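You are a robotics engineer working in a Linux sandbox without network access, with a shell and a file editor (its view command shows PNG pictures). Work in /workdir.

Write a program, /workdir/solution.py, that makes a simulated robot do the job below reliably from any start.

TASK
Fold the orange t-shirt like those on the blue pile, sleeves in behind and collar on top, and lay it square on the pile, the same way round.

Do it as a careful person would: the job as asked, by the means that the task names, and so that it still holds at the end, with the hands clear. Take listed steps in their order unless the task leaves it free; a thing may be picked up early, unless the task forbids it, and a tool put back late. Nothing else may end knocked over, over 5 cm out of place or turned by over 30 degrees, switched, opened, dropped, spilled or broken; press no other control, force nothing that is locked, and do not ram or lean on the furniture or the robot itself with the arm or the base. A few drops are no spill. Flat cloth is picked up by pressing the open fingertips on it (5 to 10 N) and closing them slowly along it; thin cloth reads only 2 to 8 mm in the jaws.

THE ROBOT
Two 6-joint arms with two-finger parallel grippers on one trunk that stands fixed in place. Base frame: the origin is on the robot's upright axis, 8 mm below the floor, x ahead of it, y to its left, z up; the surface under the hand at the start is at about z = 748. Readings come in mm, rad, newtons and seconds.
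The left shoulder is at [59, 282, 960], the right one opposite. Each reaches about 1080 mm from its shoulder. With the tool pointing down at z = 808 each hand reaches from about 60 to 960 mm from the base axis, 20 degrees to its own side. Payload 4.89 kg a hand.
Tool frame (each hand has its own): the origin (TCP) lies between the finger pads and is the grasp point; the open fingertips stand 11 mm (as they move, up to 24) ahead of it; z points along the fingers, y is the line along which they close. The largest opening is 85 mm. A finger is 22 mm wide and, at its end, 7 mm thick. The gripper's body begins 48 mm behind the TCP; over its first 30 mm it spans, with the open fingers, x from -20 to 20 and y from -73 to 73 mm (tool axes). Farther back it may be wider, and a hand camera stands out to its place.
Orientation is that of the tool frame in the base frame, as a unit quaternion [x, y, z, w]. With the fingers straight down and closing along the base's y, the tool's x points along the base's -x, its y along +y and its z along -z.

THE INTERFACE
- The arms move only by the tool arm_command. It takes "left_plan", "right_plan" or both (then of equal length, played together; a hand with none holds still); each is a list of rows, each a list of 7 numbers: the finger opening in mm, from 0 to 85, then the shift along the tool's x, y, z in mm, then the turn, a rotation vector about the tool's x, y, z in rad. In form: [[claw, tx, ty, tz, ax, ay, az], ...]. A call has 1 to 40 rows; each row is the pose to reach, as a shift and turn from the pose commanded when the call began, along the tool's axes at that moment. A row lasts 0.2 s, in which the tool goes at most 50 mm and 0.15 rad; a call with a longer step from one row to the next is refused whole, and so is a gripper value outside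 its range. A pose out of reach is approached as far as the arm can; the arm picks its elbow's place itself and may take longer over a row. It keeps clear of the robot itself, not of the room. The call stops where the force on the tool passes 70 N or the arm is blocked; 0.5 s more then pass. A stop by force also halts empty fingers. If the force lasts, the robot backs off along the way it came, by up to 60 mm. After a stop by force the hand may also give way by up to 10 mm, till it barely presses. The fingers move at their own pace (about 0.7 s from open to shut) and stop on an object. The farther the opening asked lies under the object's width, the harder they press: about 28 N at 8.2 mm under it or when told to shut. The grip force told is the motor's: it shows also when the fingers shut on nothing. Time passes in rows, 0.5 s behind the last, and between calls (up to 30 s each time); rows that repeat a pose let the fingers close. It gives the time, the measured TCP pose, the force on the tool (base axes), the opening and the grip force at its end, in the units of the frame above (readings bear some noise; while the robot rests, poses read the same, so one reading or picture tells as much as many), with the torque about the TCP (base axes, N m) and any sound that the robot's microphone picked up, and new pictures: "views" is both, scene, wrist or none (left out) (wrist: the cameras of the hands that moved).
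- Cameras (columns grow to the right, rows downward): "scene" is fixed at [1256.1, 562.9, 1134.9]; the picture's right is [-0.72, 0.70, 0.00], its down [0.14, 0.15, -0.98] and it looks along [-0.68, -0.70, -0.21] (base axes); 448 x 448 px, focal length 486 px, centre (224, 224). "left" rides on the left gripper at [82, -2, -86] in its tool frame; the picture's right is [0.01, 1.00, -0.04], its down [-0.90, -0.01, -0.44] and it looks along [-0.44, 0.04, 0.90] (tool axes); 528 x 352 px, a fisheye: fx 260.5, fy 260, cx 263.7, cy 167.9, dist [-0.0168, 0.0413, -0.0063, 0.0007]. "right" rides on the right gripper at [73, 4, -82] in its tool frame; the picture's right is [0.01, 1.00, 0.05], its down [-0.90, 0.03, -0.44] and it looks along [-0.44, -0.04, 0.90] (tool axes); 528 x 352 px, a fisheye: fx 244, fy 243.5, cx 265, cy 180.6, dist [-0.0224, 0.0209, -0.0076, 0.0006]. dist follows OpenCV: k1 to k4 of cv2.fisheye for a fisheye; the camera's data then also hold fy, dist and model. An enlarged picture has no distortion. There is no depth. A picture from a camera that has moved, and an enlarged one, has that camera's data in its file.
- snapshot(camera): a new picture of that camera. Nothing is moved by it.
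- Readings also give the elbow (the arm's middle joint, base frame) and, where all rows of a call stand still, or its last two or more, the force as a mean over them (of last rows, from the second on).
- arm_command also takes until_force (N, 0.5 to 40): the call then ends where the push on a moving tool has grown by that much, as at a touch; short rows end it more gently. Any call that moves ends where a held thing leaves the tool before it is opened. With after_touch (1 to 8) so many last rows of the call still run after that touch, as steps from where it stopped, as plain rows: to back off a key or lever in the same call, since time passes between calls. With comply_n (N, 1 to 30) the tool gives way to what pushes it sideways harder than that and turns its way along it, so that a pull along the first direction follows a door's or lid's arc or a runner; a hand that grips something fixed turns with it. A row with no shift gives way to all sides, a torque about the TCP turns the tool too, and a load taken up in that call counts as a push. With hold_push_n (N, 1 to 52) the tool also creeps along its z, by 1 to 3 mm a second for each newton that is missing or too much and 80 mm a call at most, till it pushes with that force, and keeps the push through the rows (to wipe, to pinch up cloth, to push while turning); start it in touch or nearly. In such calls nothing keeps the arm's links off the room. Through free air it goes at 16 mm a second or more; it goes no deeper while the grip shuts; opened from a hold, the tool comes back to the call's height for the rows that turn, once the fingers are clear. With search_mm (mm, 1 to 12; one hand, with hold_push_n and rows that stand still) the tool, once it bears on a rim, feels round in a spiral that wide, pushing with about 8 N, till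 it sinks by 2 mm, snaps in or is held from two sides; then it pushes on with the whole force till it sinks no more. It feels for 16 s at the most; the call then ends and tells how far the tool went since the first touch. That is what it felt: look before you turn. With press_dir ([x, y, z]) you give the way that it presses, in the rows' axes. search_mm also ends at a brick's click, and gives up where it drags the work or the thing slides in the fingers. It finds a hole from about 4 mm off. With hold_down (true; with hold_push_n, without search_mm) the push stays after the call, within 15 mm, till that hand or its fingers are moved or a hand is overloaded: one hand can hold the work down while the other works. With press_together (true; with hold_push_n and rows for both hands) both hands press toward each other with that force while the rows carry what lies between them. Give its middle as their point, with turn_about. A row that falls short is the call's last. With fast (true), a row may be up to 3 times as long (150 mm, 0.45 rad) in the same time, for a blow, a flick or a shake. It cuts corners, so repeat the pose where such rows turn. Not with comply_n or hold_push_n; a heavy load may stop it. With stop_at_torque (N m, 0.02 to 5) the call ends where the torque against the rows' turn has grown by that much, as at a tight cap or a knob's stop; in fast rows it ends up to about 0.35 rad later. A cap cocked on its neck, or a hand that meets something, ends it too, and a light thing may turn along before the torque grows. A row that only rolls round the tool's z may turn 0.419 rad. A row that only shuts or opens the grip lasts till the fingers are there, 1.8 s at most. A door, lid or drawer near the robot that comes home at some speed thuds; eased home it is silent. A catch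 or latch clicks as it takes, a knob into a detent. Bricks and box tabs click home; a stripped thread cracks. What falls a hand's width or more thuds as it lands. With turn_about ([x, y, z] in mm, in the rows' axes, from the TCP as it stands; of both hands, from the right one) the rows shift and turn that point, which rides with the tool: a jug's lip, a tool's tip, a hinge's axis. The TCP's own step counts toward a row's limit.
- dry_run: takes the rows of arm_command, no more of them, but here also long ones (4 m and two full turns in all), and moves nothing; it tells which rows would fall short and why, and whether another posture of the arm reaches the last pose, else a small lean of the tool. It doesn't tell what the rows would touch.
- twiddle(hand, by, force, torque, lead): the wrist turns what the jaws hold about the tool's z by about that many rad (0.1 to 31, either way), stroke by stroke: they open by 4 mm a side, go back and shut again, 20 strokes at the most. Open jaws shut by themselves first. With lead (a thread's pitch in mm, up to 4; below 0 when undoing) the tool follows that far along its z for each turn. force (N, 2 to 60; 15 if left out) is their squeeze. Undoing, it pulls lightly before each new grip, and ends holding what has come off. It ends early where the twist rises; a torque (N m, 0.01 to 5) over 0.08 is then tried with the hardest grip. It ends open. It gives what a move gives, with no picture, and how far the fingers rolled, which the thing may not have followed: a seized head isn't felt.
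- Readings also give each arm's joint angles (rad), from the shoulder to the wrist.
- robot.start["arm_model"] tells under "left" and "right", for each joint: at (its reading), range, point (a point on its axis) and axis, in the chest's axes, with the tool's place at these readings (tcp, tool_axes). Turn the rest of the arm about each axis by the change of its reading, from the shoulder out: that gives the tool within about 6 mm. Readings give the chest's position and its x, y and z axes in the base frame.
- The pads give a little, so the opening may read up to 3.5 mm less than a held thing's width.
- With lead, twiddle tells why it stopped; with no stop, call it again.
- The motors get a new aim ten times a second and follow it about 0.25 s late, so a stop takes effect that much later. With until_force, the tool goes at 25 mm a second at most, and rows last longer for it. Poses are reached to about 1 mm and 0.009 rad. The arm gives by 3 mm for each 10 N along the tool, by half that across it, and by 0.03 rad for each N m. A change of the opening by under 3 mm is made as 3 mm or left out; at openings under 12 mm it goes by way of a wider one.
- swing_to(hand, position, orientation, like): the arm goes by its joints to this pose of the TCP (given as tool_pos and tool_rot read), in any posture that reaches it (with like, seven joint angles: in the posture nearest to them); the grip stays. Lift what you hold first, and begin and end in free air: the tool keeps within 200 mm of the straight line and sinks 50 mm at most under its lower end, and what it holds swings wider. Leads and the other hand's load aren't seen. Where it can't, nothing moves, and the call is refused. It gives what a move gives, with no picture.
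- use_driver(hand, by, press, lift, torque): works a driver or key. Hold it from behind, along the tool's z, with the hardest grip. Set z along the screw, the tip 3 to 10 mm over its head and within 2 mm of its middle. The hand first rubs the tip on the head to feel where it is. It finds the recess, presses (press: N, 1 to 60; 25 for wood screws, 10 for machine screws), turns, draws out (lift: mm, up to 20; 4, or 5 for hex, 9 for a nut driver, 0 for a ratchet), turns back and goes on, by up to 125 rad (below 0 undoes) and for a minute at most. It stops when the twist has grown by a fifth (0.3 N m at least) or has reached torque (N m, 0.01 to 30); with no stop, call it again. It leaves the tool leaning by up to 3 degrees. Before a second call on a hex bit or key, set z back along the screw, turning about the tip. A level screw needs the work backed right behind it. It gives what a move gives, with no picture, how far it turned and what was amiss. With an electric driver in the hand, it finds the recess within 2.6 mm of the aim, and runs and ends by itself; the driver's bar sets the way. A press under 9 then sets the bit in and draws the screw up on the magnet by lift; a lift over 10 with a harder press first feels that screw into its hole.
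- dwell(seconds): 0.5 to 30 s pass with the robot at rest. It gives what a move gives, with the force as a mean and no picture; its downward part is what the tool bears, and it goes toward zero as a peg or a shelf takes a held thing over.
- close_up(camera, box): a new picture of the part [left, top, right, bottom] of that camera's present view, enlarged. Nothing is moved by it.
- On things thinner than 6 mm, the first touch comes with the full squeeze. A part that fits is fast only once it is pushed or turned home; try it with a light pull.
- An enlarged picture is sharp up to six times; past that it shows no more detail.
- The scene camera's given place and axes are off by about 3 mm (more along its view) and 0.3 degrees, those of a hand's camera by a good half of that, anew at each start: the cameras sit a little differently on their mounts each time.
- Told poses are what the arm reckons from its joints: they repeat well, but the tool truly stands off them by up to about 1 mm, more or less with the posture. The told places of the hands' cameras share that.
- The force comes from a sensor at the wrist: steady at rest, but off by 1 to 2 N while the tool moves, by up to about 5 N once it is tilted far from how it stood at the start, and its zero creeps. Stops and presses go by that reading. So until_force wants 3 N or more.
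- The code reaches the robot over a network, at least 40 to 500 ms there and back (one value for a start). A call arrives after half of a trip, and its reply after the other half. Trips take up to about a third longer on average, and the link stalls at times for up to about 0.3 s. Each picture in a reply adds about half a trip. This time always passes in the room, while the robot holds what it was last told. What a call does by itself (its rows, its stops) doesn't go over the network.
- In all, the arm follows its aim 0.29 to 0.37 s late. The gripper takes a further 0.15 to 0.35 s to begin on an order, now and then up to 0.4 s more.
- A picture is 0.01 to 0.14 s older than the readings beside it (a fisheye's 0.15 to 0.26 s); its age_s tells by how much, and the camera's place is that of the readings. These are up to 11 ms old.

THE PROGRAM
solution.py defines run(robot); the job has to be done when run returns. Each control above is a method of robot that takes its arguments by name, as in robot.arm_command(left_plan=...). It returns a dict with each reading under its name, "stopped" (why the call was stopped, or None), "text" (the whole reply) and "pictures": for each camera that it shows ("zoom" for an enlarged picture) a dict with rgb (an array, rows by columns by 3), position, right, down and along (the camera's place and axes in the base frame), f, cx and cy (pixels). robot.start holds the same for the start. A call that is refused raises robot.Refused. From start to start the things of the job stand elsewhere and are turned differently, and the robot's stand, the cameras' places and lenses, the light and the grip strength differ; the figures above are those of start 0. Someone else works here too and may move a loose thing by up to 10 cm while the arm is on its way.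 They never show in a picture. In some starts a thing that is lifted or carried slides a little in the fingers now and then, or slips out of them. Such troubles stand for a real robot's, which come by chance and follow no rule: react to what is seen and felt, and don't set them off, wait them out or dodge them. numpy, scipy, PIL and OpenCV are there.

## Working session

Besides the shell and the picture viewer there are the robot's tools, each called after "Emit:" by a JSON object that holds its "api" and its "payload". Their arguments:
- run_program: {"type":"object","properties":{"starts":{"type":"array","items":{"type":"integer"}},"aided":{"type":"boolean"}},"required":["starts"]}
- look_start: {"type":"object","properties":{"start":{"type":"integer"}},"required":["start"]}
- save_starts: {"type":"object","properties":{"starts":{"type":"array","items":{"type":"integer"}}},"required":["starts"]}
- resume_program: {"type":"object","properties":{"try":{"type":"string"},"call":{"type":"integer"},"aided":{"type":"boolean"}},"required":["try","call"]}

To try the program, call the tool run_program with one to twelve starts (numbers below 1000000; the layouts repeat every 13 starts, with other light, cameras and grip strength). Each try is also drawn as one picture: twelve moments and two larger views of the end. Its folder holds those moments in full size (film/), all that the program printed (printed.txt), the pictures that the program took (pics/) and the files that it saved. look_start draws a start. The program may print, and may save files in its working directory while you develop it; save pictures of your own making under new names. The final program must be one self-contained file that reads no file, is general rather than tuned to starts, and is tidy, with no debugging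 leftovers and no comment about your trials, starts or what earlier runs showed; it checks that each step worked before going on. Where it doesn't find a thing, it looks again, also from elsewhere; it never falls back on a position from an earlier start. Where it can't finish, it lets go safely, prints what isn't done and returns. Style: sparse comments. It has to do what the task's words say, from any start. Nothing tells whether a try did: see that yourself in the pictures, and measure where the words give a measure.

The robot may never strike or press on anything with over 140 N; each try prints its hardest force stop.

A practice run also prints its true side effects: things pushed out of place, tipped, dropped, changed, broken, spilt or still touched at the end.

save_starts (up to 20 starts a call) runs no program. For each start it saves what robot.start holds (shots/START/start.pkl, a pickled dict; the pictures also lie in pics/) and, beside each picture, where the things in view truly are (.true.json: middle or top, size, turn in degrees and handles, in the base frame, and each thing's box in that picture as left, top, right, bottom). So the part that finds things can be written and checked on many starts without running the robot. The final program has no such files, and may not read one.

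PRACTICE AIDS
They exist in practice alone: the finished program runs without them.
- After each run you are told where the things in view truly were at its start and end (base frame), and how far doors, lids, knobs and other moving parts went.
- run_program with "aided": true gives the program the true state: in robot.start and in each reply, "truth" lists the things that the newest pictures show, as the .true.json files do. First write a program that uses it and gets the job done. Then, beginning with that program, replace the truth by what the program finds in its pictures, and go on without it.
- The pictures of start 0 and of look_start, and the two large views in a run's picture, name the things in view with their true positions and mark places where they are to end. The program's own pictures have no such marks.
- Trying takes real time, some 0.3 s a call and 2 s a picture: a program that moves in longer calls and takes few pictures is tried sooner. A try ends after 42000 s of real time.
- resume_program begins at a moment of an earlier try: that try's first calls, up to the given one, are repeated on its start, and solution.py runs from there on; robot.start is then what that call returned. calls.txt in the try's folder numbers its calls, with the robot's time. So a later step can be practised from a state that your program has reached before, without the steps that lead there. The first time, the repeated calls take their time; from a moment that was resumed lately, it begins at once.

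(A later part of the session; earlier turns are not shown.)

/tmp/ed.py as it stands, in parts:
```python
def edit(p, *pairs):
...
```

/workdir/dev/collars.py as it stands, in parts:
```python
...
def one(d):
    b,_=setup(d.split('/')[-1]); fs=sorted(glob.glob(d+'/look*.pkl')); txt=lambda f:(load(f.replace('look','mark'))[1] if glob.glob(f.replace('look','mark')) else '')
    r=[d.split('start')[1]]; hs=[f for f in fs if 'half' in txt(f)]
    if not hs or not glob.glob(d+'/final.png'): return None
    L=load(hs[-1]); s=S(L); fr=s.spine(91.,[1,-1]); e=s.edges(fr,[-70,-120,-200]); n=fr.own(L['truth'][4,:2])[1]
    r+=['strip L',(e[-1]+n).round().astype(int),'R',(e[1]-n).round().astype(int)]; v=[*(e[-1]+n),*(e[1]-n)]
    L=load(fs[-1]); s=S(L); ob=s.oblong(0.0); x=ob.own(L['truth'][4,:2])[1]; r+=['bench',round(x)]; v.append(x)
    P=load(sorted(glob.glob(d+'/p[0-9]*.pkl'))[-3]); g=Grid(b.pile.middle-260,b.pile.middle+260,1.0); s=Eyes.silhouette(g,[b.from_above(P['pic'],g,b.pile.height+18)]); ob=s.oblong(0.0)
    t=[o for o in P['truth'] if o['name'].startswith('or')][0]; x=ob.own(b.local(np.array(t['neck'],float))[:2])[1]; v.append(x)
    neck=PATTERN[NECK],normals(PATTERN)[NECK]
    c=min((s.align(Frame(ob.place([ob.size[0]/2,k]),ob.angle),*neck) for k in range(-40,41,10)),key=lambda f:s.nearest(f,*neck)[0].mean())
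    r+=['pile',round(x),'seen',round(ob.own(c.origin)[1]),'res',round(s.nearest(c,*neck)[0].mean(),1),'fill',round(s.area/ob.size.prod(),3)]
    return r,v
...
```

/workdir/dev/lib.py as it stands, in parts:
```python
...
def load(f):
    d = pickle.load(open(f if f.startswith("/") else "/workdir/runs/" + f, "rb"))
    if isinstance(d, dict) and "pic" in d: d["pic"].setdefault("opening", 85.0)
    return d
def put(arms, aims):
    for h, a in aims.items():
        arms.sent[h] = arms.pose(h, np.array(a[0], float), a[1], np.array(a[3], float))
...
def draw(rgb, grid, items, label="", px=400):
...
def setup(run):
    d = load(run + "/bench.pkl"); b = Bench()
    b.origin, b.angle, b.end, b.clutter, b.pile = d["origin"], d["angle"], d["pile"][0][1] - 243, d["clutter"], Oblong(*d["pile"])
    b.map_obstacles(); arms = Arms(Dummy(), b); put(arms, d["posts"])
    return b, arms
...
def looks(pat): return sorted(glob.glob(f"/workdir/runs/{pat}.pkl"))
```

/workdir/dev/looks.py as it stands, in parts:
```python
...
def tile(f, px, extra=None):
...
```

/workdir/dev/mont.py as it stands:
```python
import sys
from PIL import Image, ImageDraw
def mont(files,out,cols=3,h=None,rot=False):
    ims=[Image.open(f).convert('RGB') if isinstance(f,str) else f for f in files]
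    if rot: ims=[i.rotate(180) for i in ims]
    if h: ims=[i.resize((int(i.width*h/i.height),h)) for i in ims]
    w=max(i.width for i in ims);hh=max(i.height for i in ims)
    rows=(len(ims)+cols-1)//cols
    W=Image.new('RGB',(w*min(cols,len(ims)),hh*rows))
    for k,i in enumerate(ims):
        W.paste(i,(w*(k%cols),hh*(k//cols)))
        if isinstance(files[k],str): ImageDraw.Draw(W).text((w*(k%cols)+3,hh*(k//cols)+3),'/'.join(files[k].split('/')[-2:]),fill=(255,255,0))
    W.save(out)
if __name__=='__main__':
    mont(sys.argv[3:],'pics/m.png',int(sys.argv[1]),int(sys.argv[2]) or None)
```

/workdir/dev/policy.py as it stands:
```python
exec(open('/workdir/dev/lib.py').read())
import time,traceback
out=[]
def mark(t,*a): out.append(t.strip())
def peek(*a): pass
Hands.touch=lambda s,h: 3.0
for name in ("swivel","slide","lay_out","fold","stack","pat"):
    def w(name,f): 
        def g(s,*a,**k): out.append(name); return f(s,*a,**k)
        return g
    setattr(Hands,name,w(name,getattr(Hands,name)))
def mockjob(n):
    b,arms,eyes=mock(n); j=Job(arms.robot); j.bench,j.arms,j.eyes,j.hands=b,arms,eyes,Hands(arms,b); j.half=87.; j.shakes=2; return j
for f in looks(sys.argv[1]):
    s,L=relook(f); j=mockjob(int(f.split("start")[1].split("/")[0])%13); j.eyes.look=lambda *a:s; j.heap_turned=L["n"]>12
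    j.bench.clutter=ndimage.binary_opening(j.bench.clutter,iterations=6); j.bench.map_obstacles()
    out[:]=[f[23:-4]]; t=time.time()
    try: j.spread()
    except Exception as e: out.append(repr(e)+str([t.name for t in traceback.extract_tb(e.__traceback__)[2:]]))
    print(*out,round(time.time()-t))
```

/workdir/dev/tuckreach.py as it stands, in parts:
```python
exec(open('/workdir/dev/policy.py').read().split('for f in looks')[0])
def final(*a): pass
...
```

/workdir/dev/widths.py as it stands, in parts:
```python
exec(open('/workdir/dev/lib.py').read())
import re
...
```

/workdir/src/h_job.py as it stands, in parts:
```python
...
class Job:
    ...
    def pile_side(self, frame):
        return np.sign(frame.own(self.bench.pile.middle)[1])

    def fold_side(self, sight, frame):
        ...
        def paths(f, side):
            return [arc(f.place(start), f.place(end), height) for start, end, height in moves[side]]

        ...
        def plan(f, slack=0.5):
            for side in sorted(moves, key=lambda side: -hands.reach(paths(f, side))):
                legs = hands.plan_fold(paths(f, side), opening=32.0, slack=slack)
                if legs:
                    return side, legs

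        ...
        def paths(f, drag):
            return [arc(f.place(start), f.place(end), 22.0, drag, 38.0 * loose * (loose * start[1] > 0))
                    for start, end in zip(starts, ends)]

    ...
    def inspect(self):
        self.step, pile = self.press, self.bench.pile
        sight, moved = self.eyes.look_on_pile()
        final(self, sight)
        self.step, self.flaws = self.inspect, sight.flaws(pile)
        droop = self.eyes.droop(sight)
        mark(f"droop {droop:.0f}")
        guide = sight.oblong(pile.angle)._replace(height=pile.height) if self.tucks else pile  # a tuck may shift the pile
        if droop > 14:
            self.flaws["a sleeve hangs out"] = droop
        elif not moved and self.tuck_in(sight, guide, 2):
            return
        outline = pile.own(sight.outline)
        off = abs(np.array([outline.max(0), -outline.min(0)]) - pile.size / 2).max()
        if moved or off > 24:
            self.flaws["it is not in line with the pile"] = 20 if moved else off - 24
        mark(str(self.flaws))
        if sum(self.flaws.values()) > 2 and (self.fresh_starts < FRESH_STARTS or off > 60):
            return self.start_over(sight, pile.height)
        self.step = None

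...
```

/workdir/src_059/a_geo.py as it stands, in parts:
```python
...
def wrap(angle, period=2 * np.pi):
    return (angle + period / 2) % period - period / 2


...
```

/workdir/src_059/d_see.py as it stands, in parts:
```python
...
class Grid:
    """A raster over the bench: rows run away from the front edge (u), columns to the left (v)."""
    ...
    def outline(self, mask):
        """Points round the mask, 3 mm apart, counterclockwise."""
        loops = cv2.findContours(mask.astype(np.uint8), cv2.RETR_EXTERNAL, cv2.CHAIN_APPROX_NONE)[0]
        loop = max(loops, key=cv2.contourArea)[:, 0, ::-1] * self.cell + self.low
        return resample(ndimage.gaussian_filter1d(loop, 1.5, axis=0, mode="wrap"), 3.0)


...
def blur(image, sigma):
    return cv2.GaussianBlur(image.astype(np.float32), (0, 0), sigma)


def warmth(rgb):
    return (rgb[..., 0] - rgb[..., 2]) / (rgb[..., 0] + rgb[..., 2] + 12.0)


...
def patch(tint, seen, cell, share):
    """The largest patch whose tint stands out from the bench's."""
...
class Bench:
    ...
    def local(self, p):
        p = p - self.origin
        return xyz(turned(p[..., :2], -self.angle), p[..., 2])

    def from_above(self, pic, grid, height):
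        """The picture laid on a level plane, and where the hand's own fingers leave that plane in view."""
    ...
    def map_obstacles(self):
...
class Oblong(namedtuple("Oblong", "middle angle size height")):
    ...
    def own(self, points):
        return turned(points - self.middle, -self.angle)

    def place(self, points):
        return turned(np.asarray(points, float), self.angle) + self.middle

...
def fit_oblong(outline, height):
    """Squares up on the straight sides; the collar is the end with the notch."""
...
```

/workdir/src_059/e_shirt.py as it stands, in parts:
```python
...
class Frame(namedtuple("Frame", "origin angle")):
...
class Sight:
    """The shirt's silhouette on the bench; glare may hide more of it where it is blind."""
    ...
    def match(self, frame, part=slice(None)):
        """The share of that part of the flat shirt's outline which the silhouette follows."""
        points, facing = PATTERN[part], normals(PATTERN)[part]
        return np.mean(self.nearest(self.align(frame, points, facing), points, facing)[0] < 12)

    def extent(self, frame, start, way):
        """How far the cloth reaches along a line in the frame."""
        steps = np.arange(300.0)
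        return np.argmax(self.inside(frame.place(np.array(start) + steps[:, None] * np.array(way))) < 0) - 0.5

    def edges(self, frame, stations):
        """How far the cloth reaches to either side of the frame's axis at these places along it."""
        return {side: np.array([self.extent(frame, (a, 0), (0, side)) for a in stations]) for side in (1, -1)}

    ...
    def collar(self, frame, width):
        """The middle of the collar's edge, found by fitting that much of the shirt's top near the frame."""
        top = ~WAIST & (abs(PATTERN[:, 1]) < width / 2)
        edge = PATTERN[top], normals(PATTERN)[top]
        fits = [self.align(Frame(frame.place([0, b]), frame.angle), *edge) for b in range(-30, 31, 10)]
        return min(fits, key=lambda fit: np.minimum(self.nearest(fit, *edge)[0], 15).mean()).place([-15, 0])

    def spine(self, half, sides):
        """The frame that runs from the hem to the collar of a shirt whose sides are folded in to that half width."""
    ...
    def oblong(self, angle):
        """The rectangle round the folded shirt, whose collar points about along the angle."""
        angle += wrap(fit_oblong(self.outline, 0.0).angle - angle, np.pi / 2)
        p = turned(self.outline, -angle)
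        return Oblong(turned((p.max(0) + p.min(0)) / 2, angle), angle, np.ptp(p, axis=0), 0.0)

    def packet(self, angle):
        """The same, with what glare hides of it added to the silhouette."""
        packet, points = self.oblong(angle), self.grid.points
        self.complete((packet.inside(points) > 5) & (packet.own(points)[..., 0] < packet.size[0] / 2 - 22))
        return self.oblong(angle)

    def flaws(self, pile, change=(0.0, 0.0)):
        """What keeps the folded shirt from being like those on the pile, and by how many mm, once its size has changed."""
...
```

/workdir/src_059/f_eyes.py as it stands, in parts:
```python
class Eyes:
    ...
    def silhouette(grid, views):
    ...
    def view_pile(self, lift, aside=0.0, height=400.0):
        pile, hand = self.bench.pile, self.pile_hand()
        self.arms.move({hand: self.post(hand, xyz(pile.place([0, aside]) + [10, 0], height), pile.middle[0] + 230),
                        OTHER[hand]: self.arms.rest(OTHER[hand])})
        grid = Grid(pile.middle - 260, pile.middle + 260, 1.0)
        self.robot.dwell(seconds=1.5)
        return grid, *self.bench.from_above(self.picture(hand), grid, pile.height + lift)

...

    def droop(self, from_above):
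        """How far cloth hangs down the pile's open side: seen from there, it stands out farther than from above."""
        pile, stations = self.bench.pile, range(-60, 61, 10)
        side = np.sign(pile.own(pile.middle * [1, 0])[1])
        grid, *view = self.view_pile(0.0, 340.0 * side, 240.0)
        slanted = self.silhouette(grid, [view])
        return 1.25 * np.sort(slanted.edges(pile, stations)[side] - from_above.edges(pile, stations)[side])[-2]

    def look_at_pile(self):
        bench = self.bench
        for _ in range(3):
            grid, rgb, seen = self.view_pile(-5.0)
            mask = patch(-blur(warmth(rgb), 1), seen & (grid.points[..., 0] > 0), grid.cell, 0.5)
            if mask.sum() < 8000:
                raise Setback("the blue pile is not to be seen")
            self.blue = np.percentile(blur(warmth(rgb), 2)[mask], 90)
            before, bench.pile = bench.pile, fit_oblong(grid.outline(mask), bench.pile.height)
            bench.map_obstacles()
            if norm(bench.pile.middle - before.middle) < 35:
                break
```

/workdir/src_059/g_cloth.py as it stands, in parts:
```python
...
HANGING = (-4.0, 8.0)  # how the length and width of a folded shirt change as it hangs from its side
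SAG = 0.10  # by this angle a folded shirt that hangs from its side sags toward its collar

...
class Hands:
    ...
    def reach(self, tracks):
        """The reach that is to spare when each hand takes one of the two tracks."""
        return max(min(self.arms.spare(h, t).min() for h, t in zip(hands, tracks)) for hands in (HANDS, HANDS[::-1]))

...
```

View /workdir/pics/m.png

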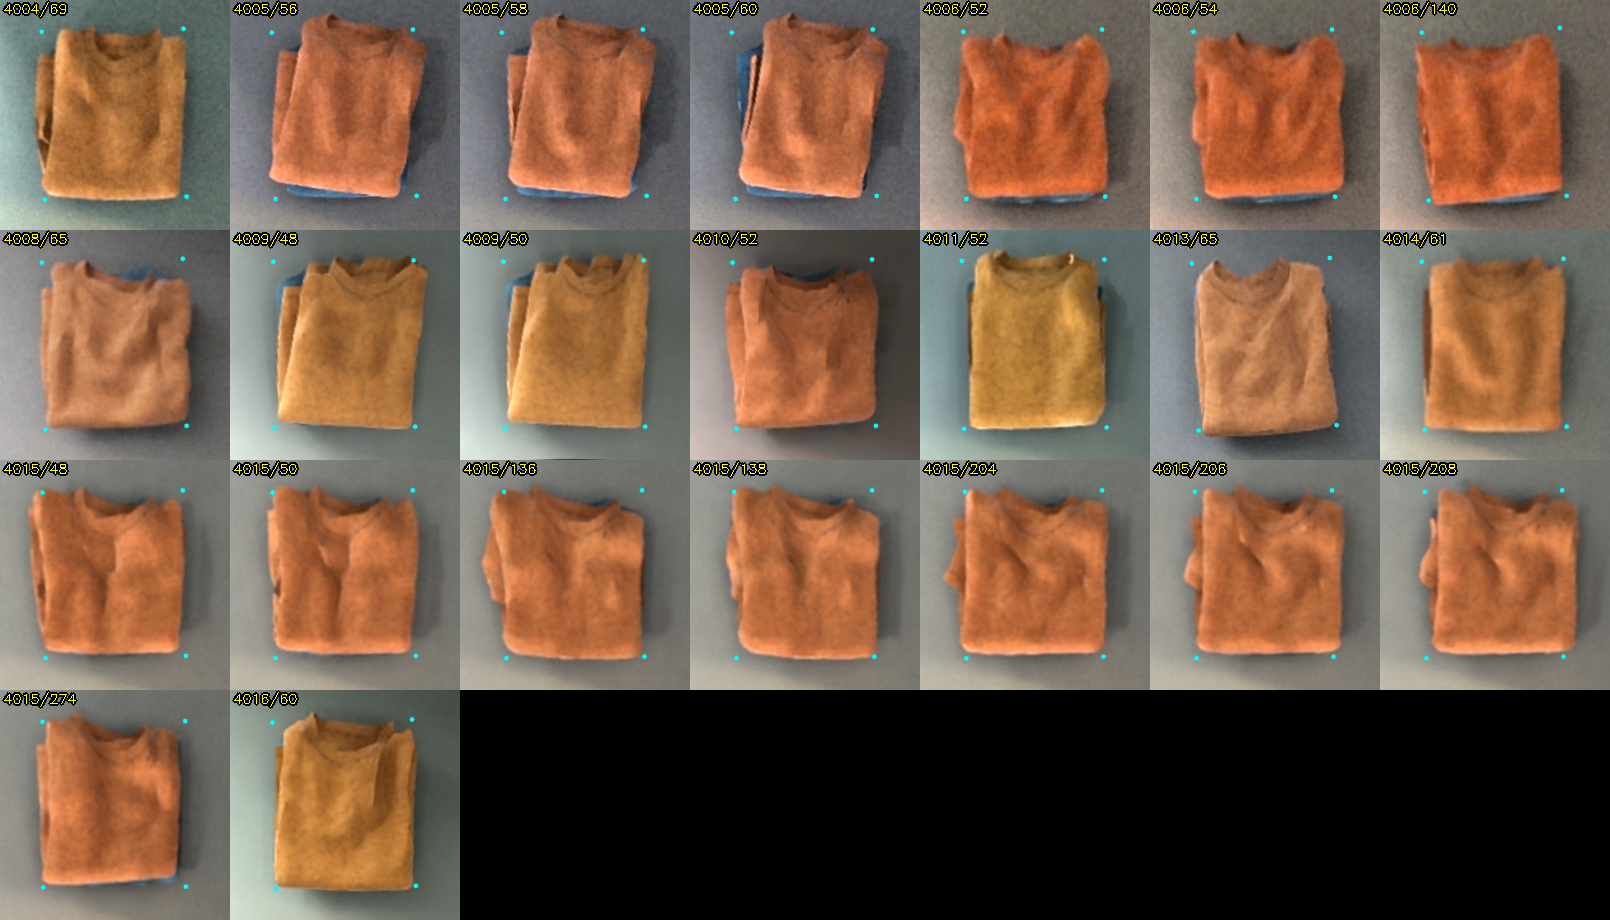

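```bash
cd /workdir; cat > dev/droops.py <<'E'
# droops.py RUNPAT px [last]: side looks of final-build runs
exec(open('/workdir/dev/lib.py').read())
T=[]; PX=int(sys.argv[2]); I=lambda x:np.round(x).astype(int).tolist()
for d in [d for p in sys.argv[1].split(',') for d in sorted(glob.glob('/workdir/runs/'+p))]:
    b,arms=setup(d.split('/')[-1]); fs=sorted(glob.glob(d+'/p[0-9]*.pkl')); top=None; mine=[]; res=[]
    eyes=Eyes(type('R',(),{'dwell':lambda s,**k:0})(),arms,b); arms.move=lambda *a,**k:True; eyes.post=lambda *a:None
    for k,f in enumerate(fs):
        if '_z' in f or k<6: continue
        p=load(f)['pic']; t=b.local(p['tcp']); g=Grid(b.pile.middle-260,b.pile.middle+260,1.0)
        if 380<t[2]<460:
            rgb,seen=b.from_above(p,g,b.pile.height-5)
            if blur(warmth(rgb),9)[260,260]<0:
                b.pile=fit_oblong(g.outline(patch(-blur(warmth(rgb),1),seen&(g.points[...,0]>0),1.0,0.5)),b.pile.height); top=None
            else: top=Eyes.silhouette(g,[b.from_above(p,g,b.pile.height+18)])
        elif top and 225<t[2]<290:
            eyes.picture=lambda *a:p; v=eyes.droop(top); res.append((k+1,round(v)))
            s=Eyes.silhouette(g,[b.from_above(p,g,b.pile.height)])
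            g=Grid(b.pile.middle+[-130,-60],b.pile.middle+[130,200],1.0); im=b.from_above(p,g,b.pile.height)[0]
            mine.append(draw(im,g,[(s.outline[::2],(255,0,255),1),(top.outline[::3],(0,255,0),1)],f"{d.split('start')[1]}/{k+1} {v:.0f}",PX))
    print(d.split('start')[1],res); T+=mine[-1:] if len(sys.argv)>3 else mine
mont(T,'/workdir/pics/m.png',min(1600//PX,len(T)))
E
python3 dev/droops.py '060_start4015,060_start4006,060_start4009' 300
```

```text
4015 [(49, 12), (51, 18), (137, 15), (139, 28), (205, 5), (207, 14), (209, 15), (275, 19)]
4006 [(53, 15), (55, 20), (141, 5)]
4009 [(49, 1), (51, 2)]
```

View /workdir/pics/m.png

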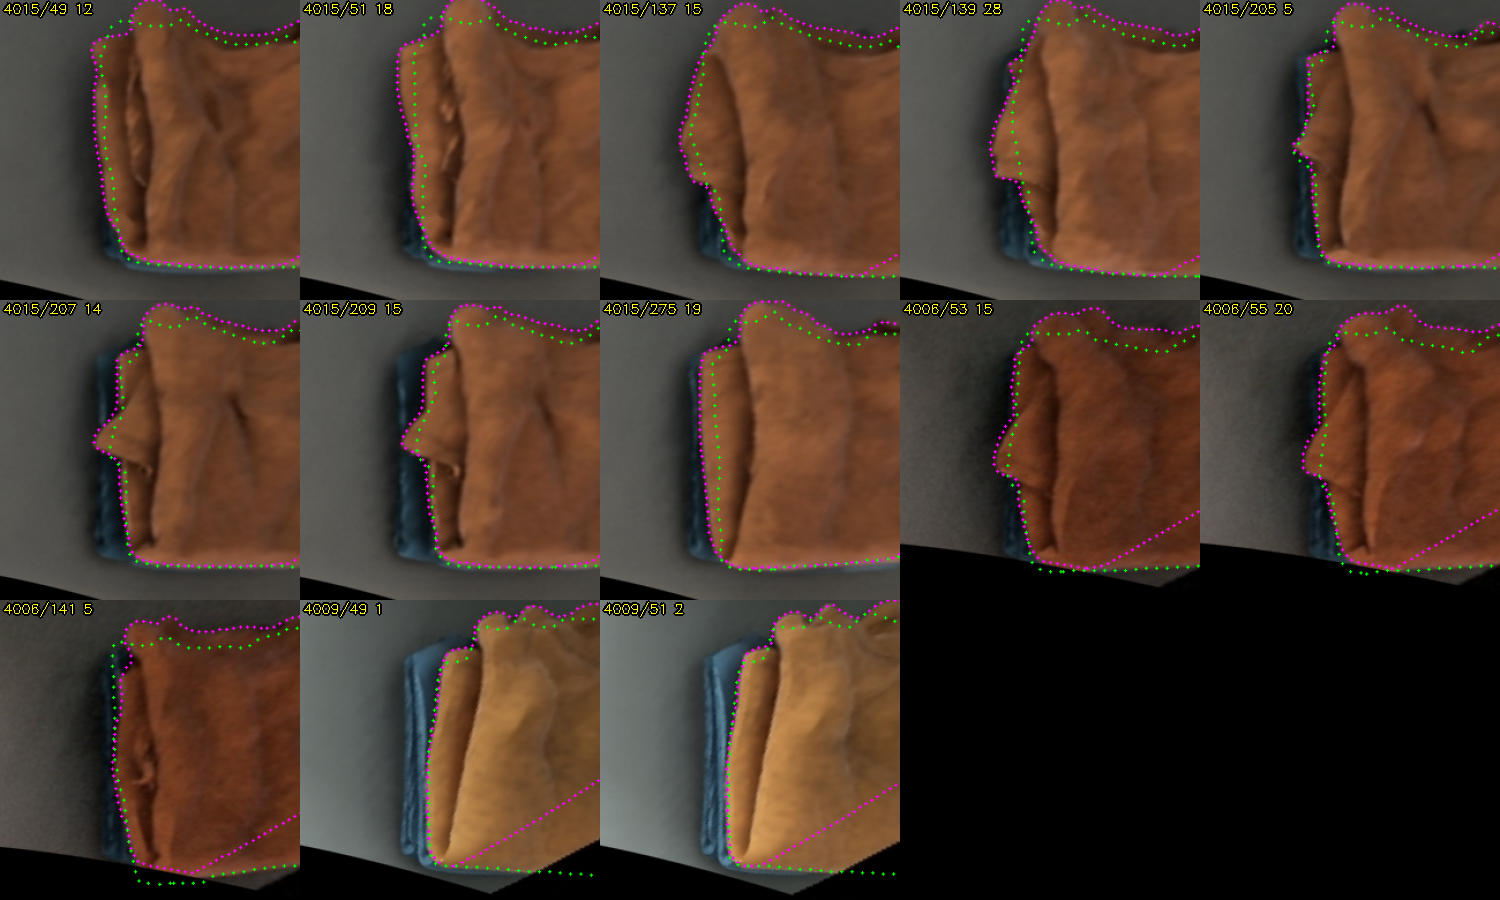

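```bash
cd /workdir
cat > /tmp/c.py <<'E'
import sys; A=sys.argv[:]; __name__='x'
exec(open('/workdir/dev/looks.py').read())
T=[]
for d in sorted(glob.glob('/workdir/runs/059_*')+glob.glob('/workdir/runs/060_*')):
    fs=sorted(glob.glob(d+'/look*.pkl')); ar=[load(f)['mask'].sum()//1000 for f in fs]
    print(d[-4:],*[f"{a}" for f,a in zip(fs,ar)])
    if d[-4:] in A[1]:
        k=max(i for i,a in enumerate(ar) if a>122); j=max(i for i,a in enumerate(ar) if a>95); m=max(i for i,a in enumerate(ar) if a>60)
        T+=[tile(fs[i],320) for i in (k,j,m,m+1,-1)]
mont(T,'/workdir/pics/m.png',5)
E
python3 /tmp/c.py 4004,4005,4009,4010
```

```text
4007 36 37 121 144 109 109 78 39 40
4012 36 39 130 147 110 111 77 41 42
4004 37 38 125 139 143 144 144 106 106 73 74 37 38 39
4005 36 40 132 142 143 147 110 112 73 39 39
4006 36 38 121 138 141 106 108 73 37 38 36 40 73 99 91 126 45 100 97 92 104 104 112 139 142 106 108 71 35 35
4008 37 37 127 128 137 138 141 110 111 75 39 40 40
4009 36 38 131 144 104 104 71 37 37
4010 35 36 118 137 142 145 108 74 37 38
4011 36 39 132 146 145 105 107 71 39 40
4013 36 39 121 140 140 142 140 105 106 71 36 36 36
4014 36 39 133 146 145 108 109 72 73 38 38 39
4015 36 38 130 142 145 109 73 37 38 35 36 76 57 57 67 65 64 78 79 108 113 116 134 135 139 104 74 36 37 33 33 87 130 130 131 129 131 133 134 131 99 74 38 39 39 90 100 137 134 127 134 139 134 132 138 100 71 36 36
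4016 36 37 125 139 143 143 105 106 74 74 39 39
```

View /workdir/pics/m.png

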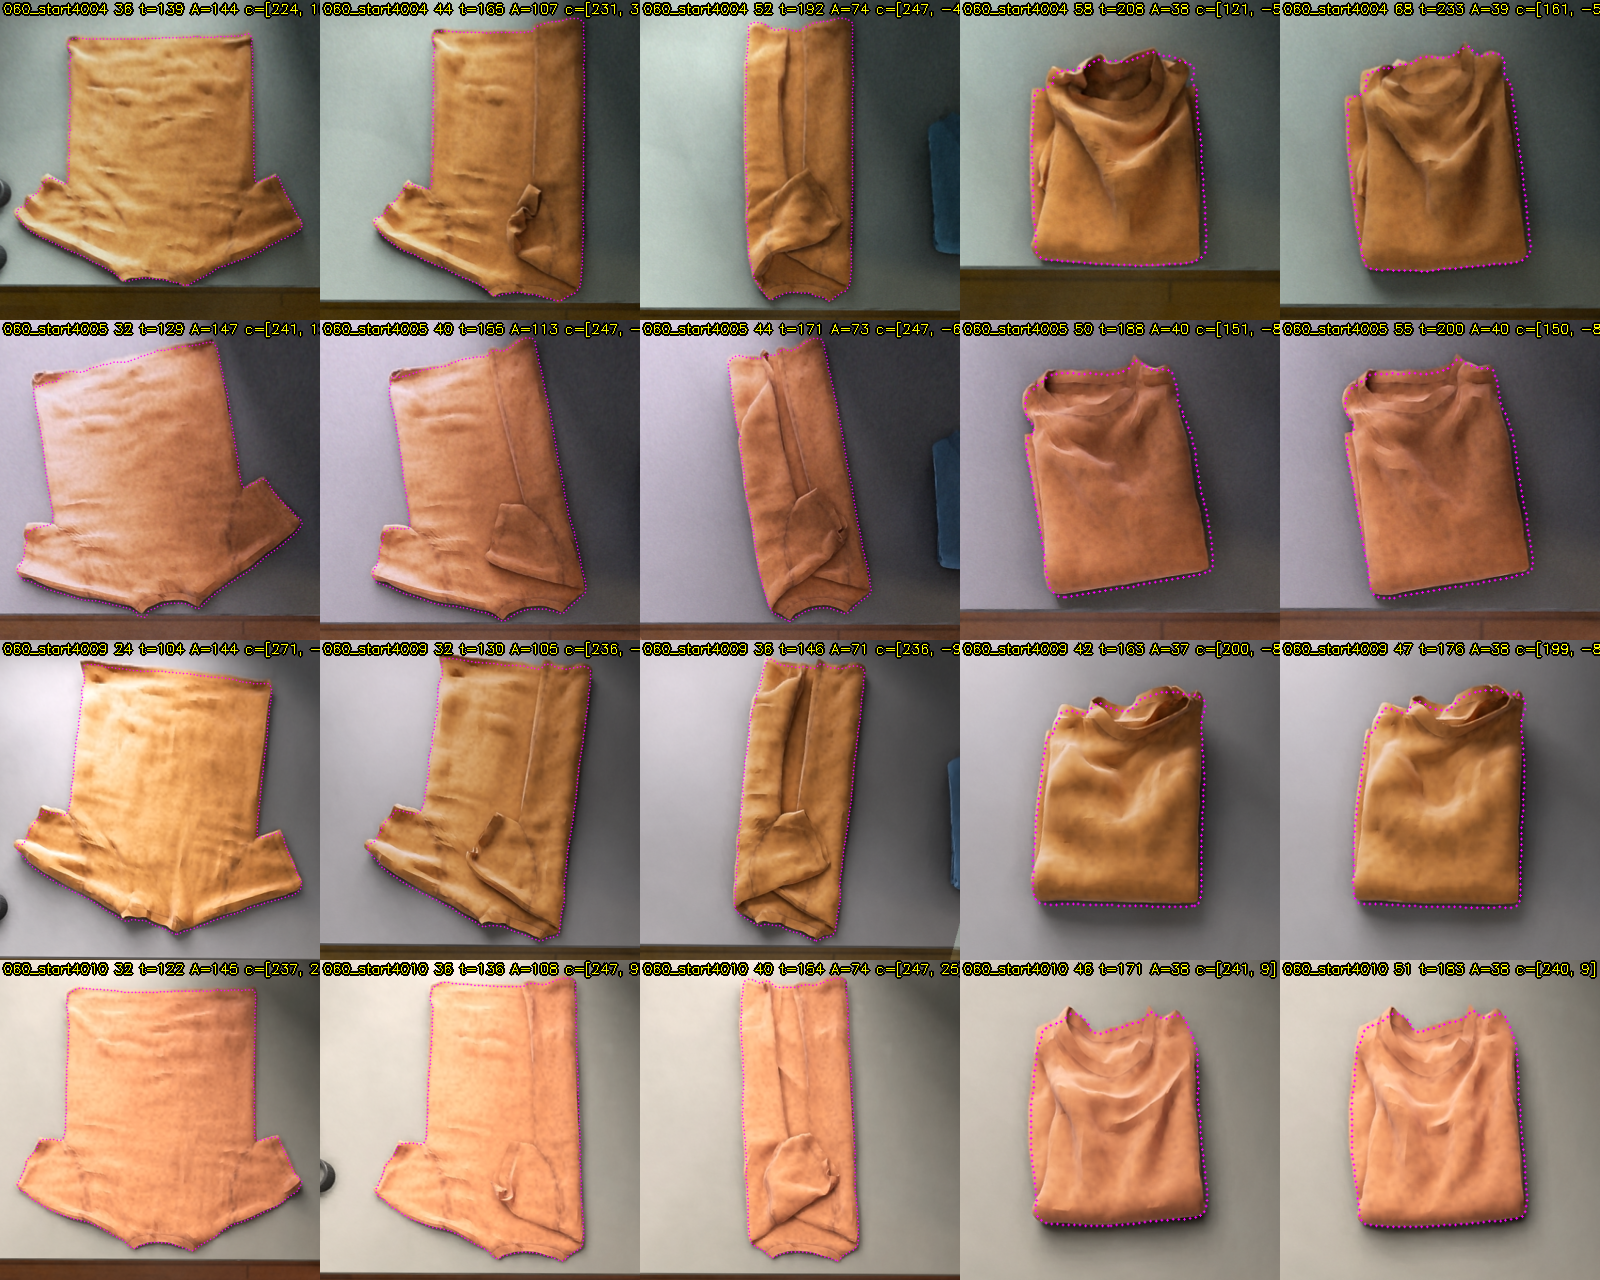

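```bash
cd /workdir; python3 - <<'E'
import glob,re,collections
D=collections.defaultdict(list)
for f in sorted(glob.glob('/workdir/runs/05[03]*/log.txt')+glob.glob('/workdir/runs/043*/log.txt')):
    n=int(f.split('start')[1].split('/')[0]); ang=None
    for l in open(f):
        m=re.match(r'MARK \[\d+\. \d+\.\] (\S+)$',l.strip())
        if m: ang=float(m[1])
        if l.startswith('FINAL') and ang is not None:
            D[n%13].append(f"{f[15:17]}:{round(ang*57.3):+d}>{re.search(r'turn (.+?) ',l+' ')[1]}"); ang=None
for k in sorted(D): print(k,*D[k])
E
cat > /tmp/b.py <<'E'
import sys,os; sys.argv=['','none']
exec(open('/workdir/dev/policy.py').read())
def S(f):
    L=load(f); return L,Sight(Grid(L["low"], L["low"] + np.array(L["mask"].shape) - 0.5, 1.0), L["mask"])
for d in sorted(glob.glob('/workdir/runs/059_*')+glob.glob('/workdir/runs/060_*')):
    fs=sorted(glob.glob(d+'/look*.pkl')); ar=[load(f)['mask'].sum()//1000 for f in fs]; res=[]
    for k in range(len(ar)-2):
        if ar[k]>128 and 97<ar[k+1]<114 and min(ar[k+2:k+4])<80:
            L,s=S(fs[k]); _,s2=S(fs[k+1]); f=s.spine(91,[]); e=s2.edges(f,[-300]); first='R' if e[1]<e[-1] else 'L'
            j=mockjob(int(d[-4:])%13); j.bench.clutter=L['clutter']; j.bench.map_obstacles(); ok=''
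            for side in (-1,1):
                put(j.arms,j.eyes.posts); j.sides=[-side]; j.hands.pulls=0; got=[]
                j.hands.fold=lambda *a,**k:got.append('fold'); j.hands.slide=lambda *a,**k:got.append('pull')
                try: j.fold_side(s,f)
                except Setback: got.append('no')
                ok+=' '+'RL'[side<0]+':'+got[0]
            res.append(f"first {first} ({ok}) sleeves L/R "+'/'.join(str(round(s.edges(f,range(-90,-171,-20))[x].mean())) for x in (-1,1)))
    print(d[-4:],int(d[-4:])%13,*res,sep=' | ')
E
python3 /tmp/b.py
```

```text
0 43:-2>2 50:+2>-2 53:+6>-2
1 43:+6>-3 50:+9>-2 53:+4>3 53:+3>-3
2 50:-3>1 53:+4>-6
3 43:+1>4 50:+1>-1 53:+1>-6 53:+1>-3
4 43:-3>3 50:-3>-1 53:-5>-4 53:-1>-5
5 43:+1>2 50:-4>-0 53:-4>-0 53:-2>1
6 43:+4>3 50:+2>-1 53:+2>2
7 43:+2>1 50:-1>-0 53:+5>-2 53:+5>-4
8 43:+1>5 50:+3>1
9 43:-1>0 50:+1>3 53:+6>3 53:+3>5
10 43:+5>-0 53:+7>-7 53:+10>-1
11 43:+4>-2 50:-2>2 53:-2>-1
12 43:-3>1 50:+10>4 53:-3>-1 53:-4>-5
4007 | 3 | first L ( L:fold R:pull) sleeves L/R 221/216
4012 | 8 | first L ( L:fold R:pull) sleeves L/R 222/230
4004 | 0 | first R ( L:pull R:fold) sleeves L/R 223/234
4005 | 1 | first R ( L:pull R:fold) sleeves L/R 228/228
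4006 | 2 | first R ( L:pull R:fold) sleeves L/R 214/218 | first R ( L:pull R:fold) sleeves L/R 206/230
4008 | 4 | first R ( L:pull R:fold) sleeves L/R 228/224
4009 | 5 | first R ( L:pull R:fold) sleeves L/R 218/231
4010 | 6 | first R ( L:fold R:fold) sleeves L/R 229/218
4011 | 7 | first L ( L:fold R:pull) sleeves L/R 232/207
4013 | 9 | first R ( L:pull R:fold) sleeves L/R 198/222
4014 | 10 | first R ( L:pull R:fold) sleeves L/R 227/228
4015 | 11 | first R ( L:fold R:fold) sleeves L/R 224/222 | first L ( L:fold R:fold) sleeves L/R 172/228 | first L ( L:fold R:fold) sleeves L/R 175/194 | first R ( L:fold R:fold) sleeves L/R 169/230
4016 | 12 | first L ( L:fold R:pull) sleeves L/R 222/226
```

```bash
cd /workdir; cat > /tmp/c.py <<'E'
import sys; A=sys.argv[:]; __name__='x'
exec(open('/workdir/dev/looks.py').read())
T=[]
for r,ks in ((4015,(20,21,22,23,24,25)),(4015,(32,33,34,35,36,39)),(4015,(47,48,49,50,51,54)),(4006,(3,4,6,7,8,9))):
    fs=sorted(glob.glob(f'/workdir/runs/060_start{r}/look*.pkl')); T+=[tile(fs[k],270) for k in ks]
mont(T,'/workdir/pics/m.png',6)
E
python3 /tmp/c.py && echo ok
```

```text
ok
```

View /workdir/pics/m.png

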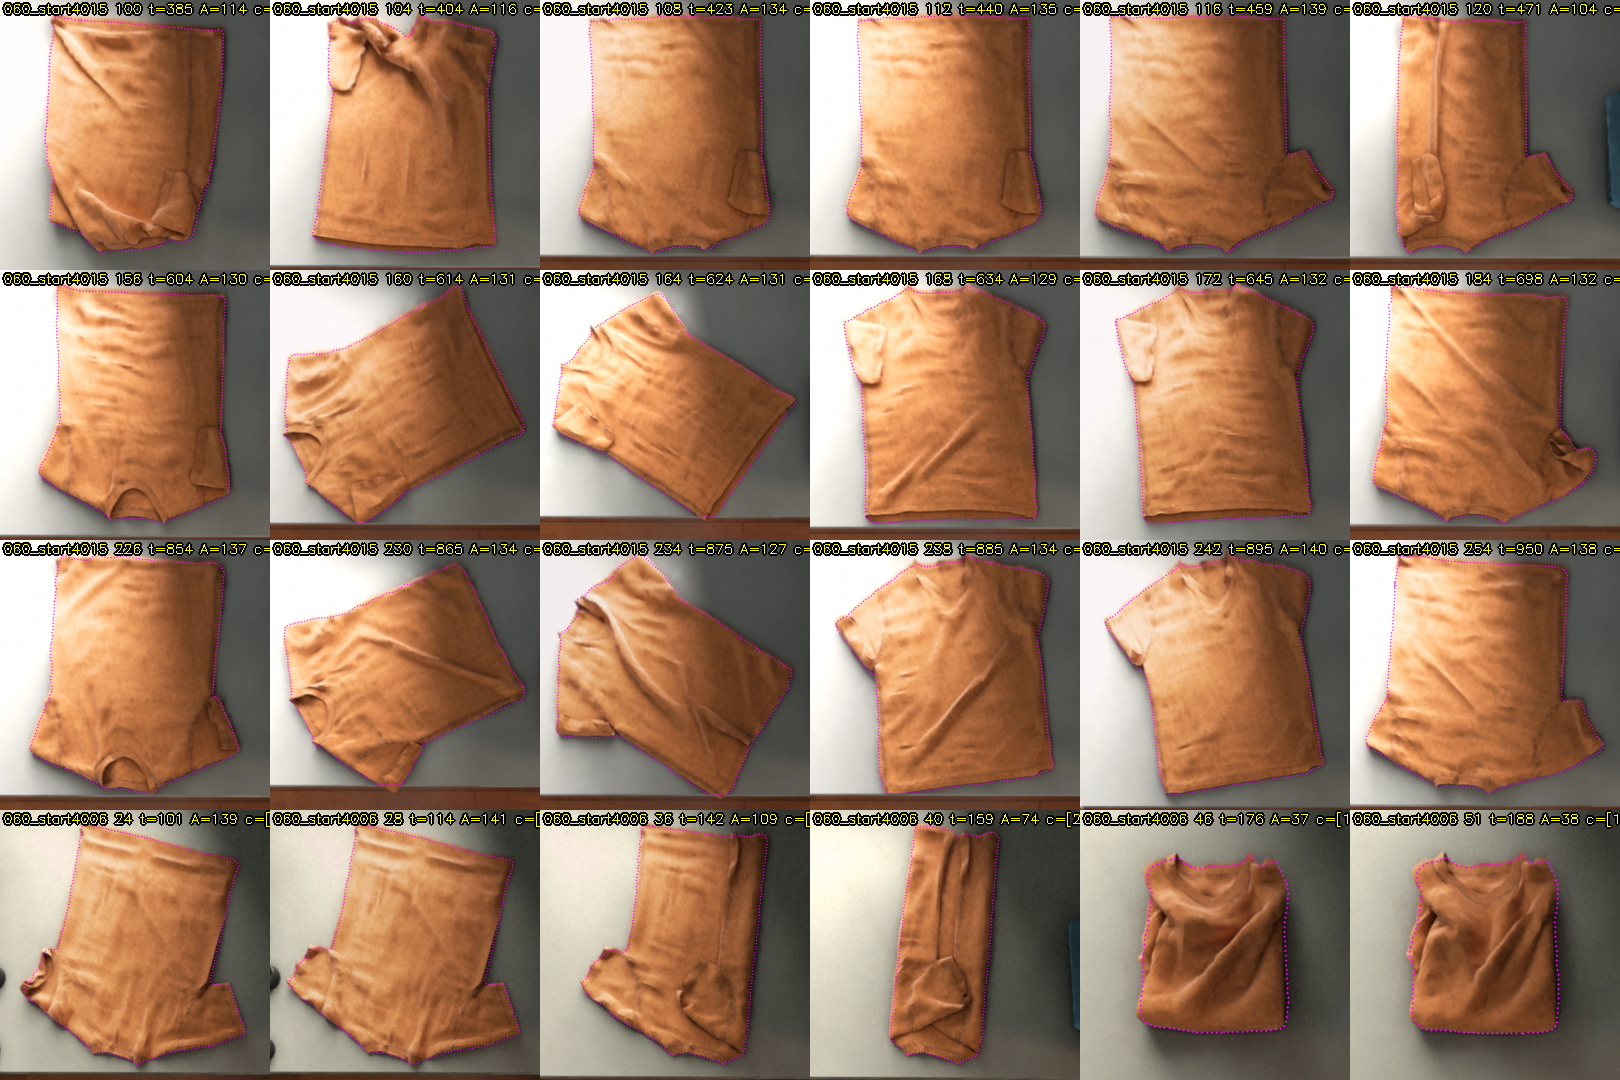

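```bash
cd /workdir; sed -i 's/res.append((k+1,round(v)))/res.append((k+1,round(v))); st=range(-80,61,10)/; s/^\(            \)g=Grid(b.pile.middle+\[-130,-60\]/\1df=s.edges(b.pile,st)[1]-top.edges(b.pile,st)[1]; os.environ.get("V") and print("  ",d[-4:],k+1,round(v),*I(df),"| local",I(np.sort(df)[-2]-np.percentile(df,25)),"bulge",I((lambda e:(e[3:-3]-(e[:-6]+e[6:])\/2).max())(s.edges(b.pile,st)[1])),"step",I((lambda e:(e[2:]-e[:-2]).max())(s.edges(b.pile,st)[1])))\n&/; 2a import os' dev/droops.py; V=1 python3 dev/droops.py '053_*,059_*,060_*' 190 | grep '^  '
```

```text
   t210 51 -5 -5 -5 -4 -4 -5 -5 -7 -7 -8 -8 -7 -7 -6 -5 -3 | local 3 bulge 2 step 1
   t211 51 4 -95 -93 0 1 1 1 1 1 0 -1 0 1 3 4 3 | local 3 bulge 48 step 94
   t211 123 -5 -93 -93 -4 -4 -6 -5 -6 -5 -5 -5 -5 -5 -5 -4 -6 | local 2 bulge 44 step 88
   t212 55 -5 -97 -95 -94 -95 -4 -4 -6 -8 -8 -7 -6 -5 -5 -5 -7 | local 47 bulge 47 step 91
   t212 108 -9 -106 -104 -103 -101 -9 -7 -6 -7 -8 -9 -10 -10 -11 -10 -8 | local 49 bulge 46 step 91
   t212 112 -10 -92 -93 -92 -91 -14 -10 -9 -8 -9 -9 -9 -10 -10 -8 -8 | local 44 bulge 40 step 81
   t213 51 -5 -93 -92 -92 -4 -4 -5 -5 -5 -5 -5 -5 -5 -5 -6 -6 | local 2 bulge 44 step 88
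   t213 95 0 -96 -96 -2 -2 -2 -7 -3 -1 0 0 -1 -1 -2 -3 -2 | local 3 bulge 48 step 96
   t214 55 -4 -89 -89 -4 -5 -6 -5 -6 -5 -5 -5 -5 -3 -3 -3 -6 | local 3 bulge 43 step 88
   t215 51 1 -102 -102 -101 1 1 1 2 1 0 1 0 -2 -6 -9 -10 | local 10 bulge 51 step 101
   t215 136 20 -96 -99 -97 1 1 11 16 16 13 9 5 -1 -4 -6 -5 | local 22 bulge 60 step 98
   t217 56 -8 -7 -6 -6 -7 -6 -7 -8 -7 -8 -9 -11 -13 -14 -14 -14 | local 6 bulge 2 step 3
   t217 129 -2 -5 -6 -7 -8 -10 -9 -8 -4 -2 -1 -3 -7 -11 -14 -16 | local 8 bulge 6 step 9
   t217 133 -1 -5 -6 -7 -7 -9 -8 -5 -1 -1 -1 -3 -8 -10 -11 -10 | local 8 bulge 6 step 7
   t218 60 31 0 3 3 19 22 20 21 22 24 24 25 26 25 23 22 | local 6 bulge 14 step 32
   t218 132 4 5 4 3 3 3 3 2 2 1 2 2 2 2 -1 -2 | local 2 bulge 1 step 1
   t219 51 2 2 0 2 1 2 2 3 2 2 1 0 -1 -1 -1 -2 | local 2 bulge 2 step 1
   t220 55 12 -3 -5 -4 -4 -3 -6 9 8 9 10 10 6 5 0 -5 | local 14 bulge 18 step 26
   t220 120 31 2 6 8 5 5 7 8 5 20 27 25 23 20 14 10 | local 20 bulge 22 step 28
   t221 64 11 -3 1 2 4 4 4 3 2 2 2 2 4 7 9 10 | local 7 bulge 4 step 5
   t222 60 1 1 -2 -5 -4 -2 0 0 1 1 1 0 0 0 0 0 | local 2 bulge 4 step 6
   t222 113 9 -2 0 1 4 7 5 3 7 7 5 6 4 2 1 0 | local 6 bulge 4 step 5
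   4007 49 -8 -7 -5 -5 -6 -7 -10 -10 -10 -10 -8 -9 -10 -10 -10 -10 | local 5 bulge 2 step 3
   4012 49 1 -1 1 1 1 1 -1 -1 -2 -5 -5 -6 -7 -6 -6 -5 | local 6 bulge 2 step 1
   4004 70 -1 -3 -2 0 -1 -2 -4 -5 -5 -5 -4 -4 -5 -5 -6 -6 | local 4 bulge 2 step 3
   4005 57 2 -7 -1 0 -1 -1 -3 -2 -2 -2 -1 0 1 2 2 1 | local 4 bulge 2 step 4
   4005 59 4 -4 -4 -4 -3 -1 -3 -2 -3 -3 -1 -1 1 1 3 3 | local 6 bulge 0 step 3
   4005 61 1 -3 -4 -4 -2 0 -1 -1 0 1 1 1 0 1 1 1 | local 2 bulge 2 step 1
   4006 53 15 0 1 1 4 3 -5 5 13 12 11 8 4 3 5 6 | local 10 bulge 17 step 21
   4006 55 20 -1 0 2 3 4 -4 6 16 16 12 7 5 4 4 4 | local 14 bulge 17 step 20
   4006 141 5 -2 0 2 4 5 3 3 4 0 0 0 -3 -6 -7 -5 | local 6 bulge 3 step 6
   4008 66 -5 -6 -6 -6 -6 -7 -7 -8 -8 -6 -7 -7 -5 -6 -4 -2 | local 3 bulge 2 step 2
   4009 49 1 -88 -89 1 1 2 1 1 1 0 -1 0 -2 -2 -2 -1 | local 3 bulge 46 step 90
   4009 51 2 -88 -89 2 1 2 2 2 2 1 0 -1 -1 -2 -1 -1 | local 3 bulge 46 step 91
   4010 53 6 -93 -94 6 5 5 3 3 2 1 0 -1 -1 -2 -3 -3 | local 8 bulge 49 step 99
   4011 53 -6 -7 -6 -6 -5 -4 -5 -5 -5 -6 -6 -5 -5 -6 -7 -6 | local 1 bulge 2 step 1
   4013 66 -8 -6 -6 -6 -6 -6 -7 -7 -6 -6 -6 -7 -7 -7 -7 -8 | local 1 bulge 1 step 2
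   4014 62 -2 -93 -93 -92 -1 -2 -2 -2 -3 -3 -2 -3 -3 -3 -3 -2 | local 1 bulge 46 step 91
   4015 49 12 -2 1 7 9 9 9 9 8 8 8 8 10 10 10 7 | local 2 bulge 6 step 11
   4015 51 18 -5 0 3 6 9 8 10 9 6 8 8 10 12 14 15 | local 8 bulge 6 step 8
   4015 137 15 -6 -4 0 5 8 3 13 12 12 11 9 9 8 8 8 | local 8 bulge 11 step 18
   4015 139 28 -6 -6 -2 2 6 4 21 22 24 20 15 11 6 5 4 | local 19 bulge 17 step 22
   4015 205 5 0 1 1 3 3 4 2 -10 0 2 0 2 5 4 1 | local 4 bulge 14 step 15
   4015 207 14 -1 0 2 4 5 5 5 -4 9 16 11 8 6 5 4 | local 8 bulge 22 step 22
   4015 209 15 -2 -1 2 3 4 5 7 -2 8 13 11 8 9 12 10 | local 10 bulge 18 step 19
   4015 275 19 10 10 9 9 10 12 13 14 15 14 15 14 12 13 12 | local 5 bulge 2 step 2
   4016 61 -5 -4 -4 -4 -4 -4 -7 -6 -6 -5 -6 -5 -6 -6 -6 -5 | local 2 bulge 1 step 1
```

```bash
cd /workdir/dev; python3 - <<'E'
from ed import edit
edit('f_eyes.py',
(('    def droop','    def look_at_pile'),'''    def droop(self, from_above):
        """How far a cuff hangs down the pile's open side: seen from there, it stands out farther than from above."""
        pile = self.bench.pile
        side = np.sign(pile.own(pile.middle * [1, 0])[1])
        grid, *view = self.view_pile(0.0, 340.0 * side, 240.0)
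        slanted, upright = (np.array([sight.extent(pile, (a, 45 * side), (0, side)) for a in range(-70, 61, 10)])
                            for sight in (self.silhouette(grid, [view]), from_above))
        even = abs(slanted[2:] - slanted[:-2]).max() < 13  # an edge that sags as a whole has no step in it
        return 1.25 * np.sort(slanted - upright)[-2] - 11 * even

'''))
edit('g_cloth.py',('SAG = 0.10','SAG = 0.12'))
edit('h_job.py',
('key=lambda side: -hands.reach(paths(f, side))):','key=lambda side: side * self.pile_side(f)):'),
('''        guide = sight.oblong(pile.angle)._replace(height=pile.height) if self.tucks else pile  # a tuck may shift the pile
''','''        packet = sight.oblong(pile.angle)._replace(height=pile.height)
        guide = packet if self.tucks else pile  # a tuck may shift the pile
        askew = np.degrees(abs(wrap(packet.angle - pile.angle)))
'''),
('''        elif not moved and self.tuck_in''','''        elif askew > 8:
            self.flaws["it lies askew"] = askew
        elif not moved and self.tuck_in'''))
E
cd ..; python3 dev/droops.py '053_*,059_*,060_*' 190 | tr '\n' ' '; echo
cat > /tmp/c.py <<'E'
exec(open('/workdir/dev/lib.py').read())
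def col(s,b):
    p=s.packet(b.pile.angle); return round(p.own(s.collar(Frame(p.place([p.size[0]/2,0]),p.angle),150))[1])
for d in sorted(glob.glob('/workdir/runs/059_*')+glob.glob('/workdir/runs/060_*')):
    b,_=setup(d.split('/')[-1]); r=[]
    for k,f in enumerate(sorted(glob.glob(d+'/p[0-9]*.pkl'))):
        if '_z' in f or k<6: continue
        p=load(f)['pic']; t=b.local(p['tcp'])
        if not 380<t[2]<460: continue
        g=Grid(b.pile.middle-260,b.pile.middle+260,1.0); v=b.from_above(p,g,b.pile.height+18)
        if blur(warmth(v[0]),9)[260,260]<0: continue
        lf=glob.glob(f'{d}/look{k:03d}.pkl')
        if lf: L=load(lf[0]); r.append(f"bench {col(Sight(Grid(L['low'],L['low']+np.array(L['mask'].shape)-.5,1.),L['mask']),b)} >")
        r.append(col(Eyes.silhouette(g,[v]),b))
    print(d[-4:],*r)
E
python3 /tmp/c.py
```

```text
210 [(51, -16)] 211 [(51, -7), (123, -16)] 212 [(55, -4), (108, -9), (112, -10)] 213 [(51, -16), (95, -11)] 214 [(55, -15)] 215 [(51, -10), (136, 20)] 217 [(56, -18), (129, -14), (133, -12)] 218 [(60, 31), (132, -7)] 219 [(51, -8)] 220 [(55, 12), (120, 31)] 221 [(64, 0)] 222 [(60, -10), (113, -2)] 4007 [(49, -17)] 4012 [(49, -10)] 4004 [(70, -12)] 4005 [(57, -8), (59, -7), (61, -10)] 4006 [(53, 15), (55, 20), (141, -6)] 4008 [(66, -16)] 4009 [(49, -10), (51, -8)] 4010 [(53, -5)] 4011 [(53, -17)] 4013 [(66, -18)] 4014 [(62, -14)] 4015 [(49, 2), (51, 6), (137, 15), (139, 28), (205, 5), (207, 14), (209, 15), (275, 8)] 4016 [(61, -16)] 
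4007 bench 8 > -1
4012 bench -1 > -4
4004 bench -3 > -11
4005 bench 0 > -10 -10 -2
4006 bench 2 > -16 -9 bench -9 > -7
4008 bench 9 > -1
4009 bench 7 > -18 -23
4010 bench -7 > -6
4011 bench 11 > 3
4013 bench 16 > 8
4014 bench 2 > -1
4015 bench 8 > -15 -13 bench 5 > -15 -10 bench -3 > -21 -18 -17 bench 22 > -9
4016 bench -2 > -7
```

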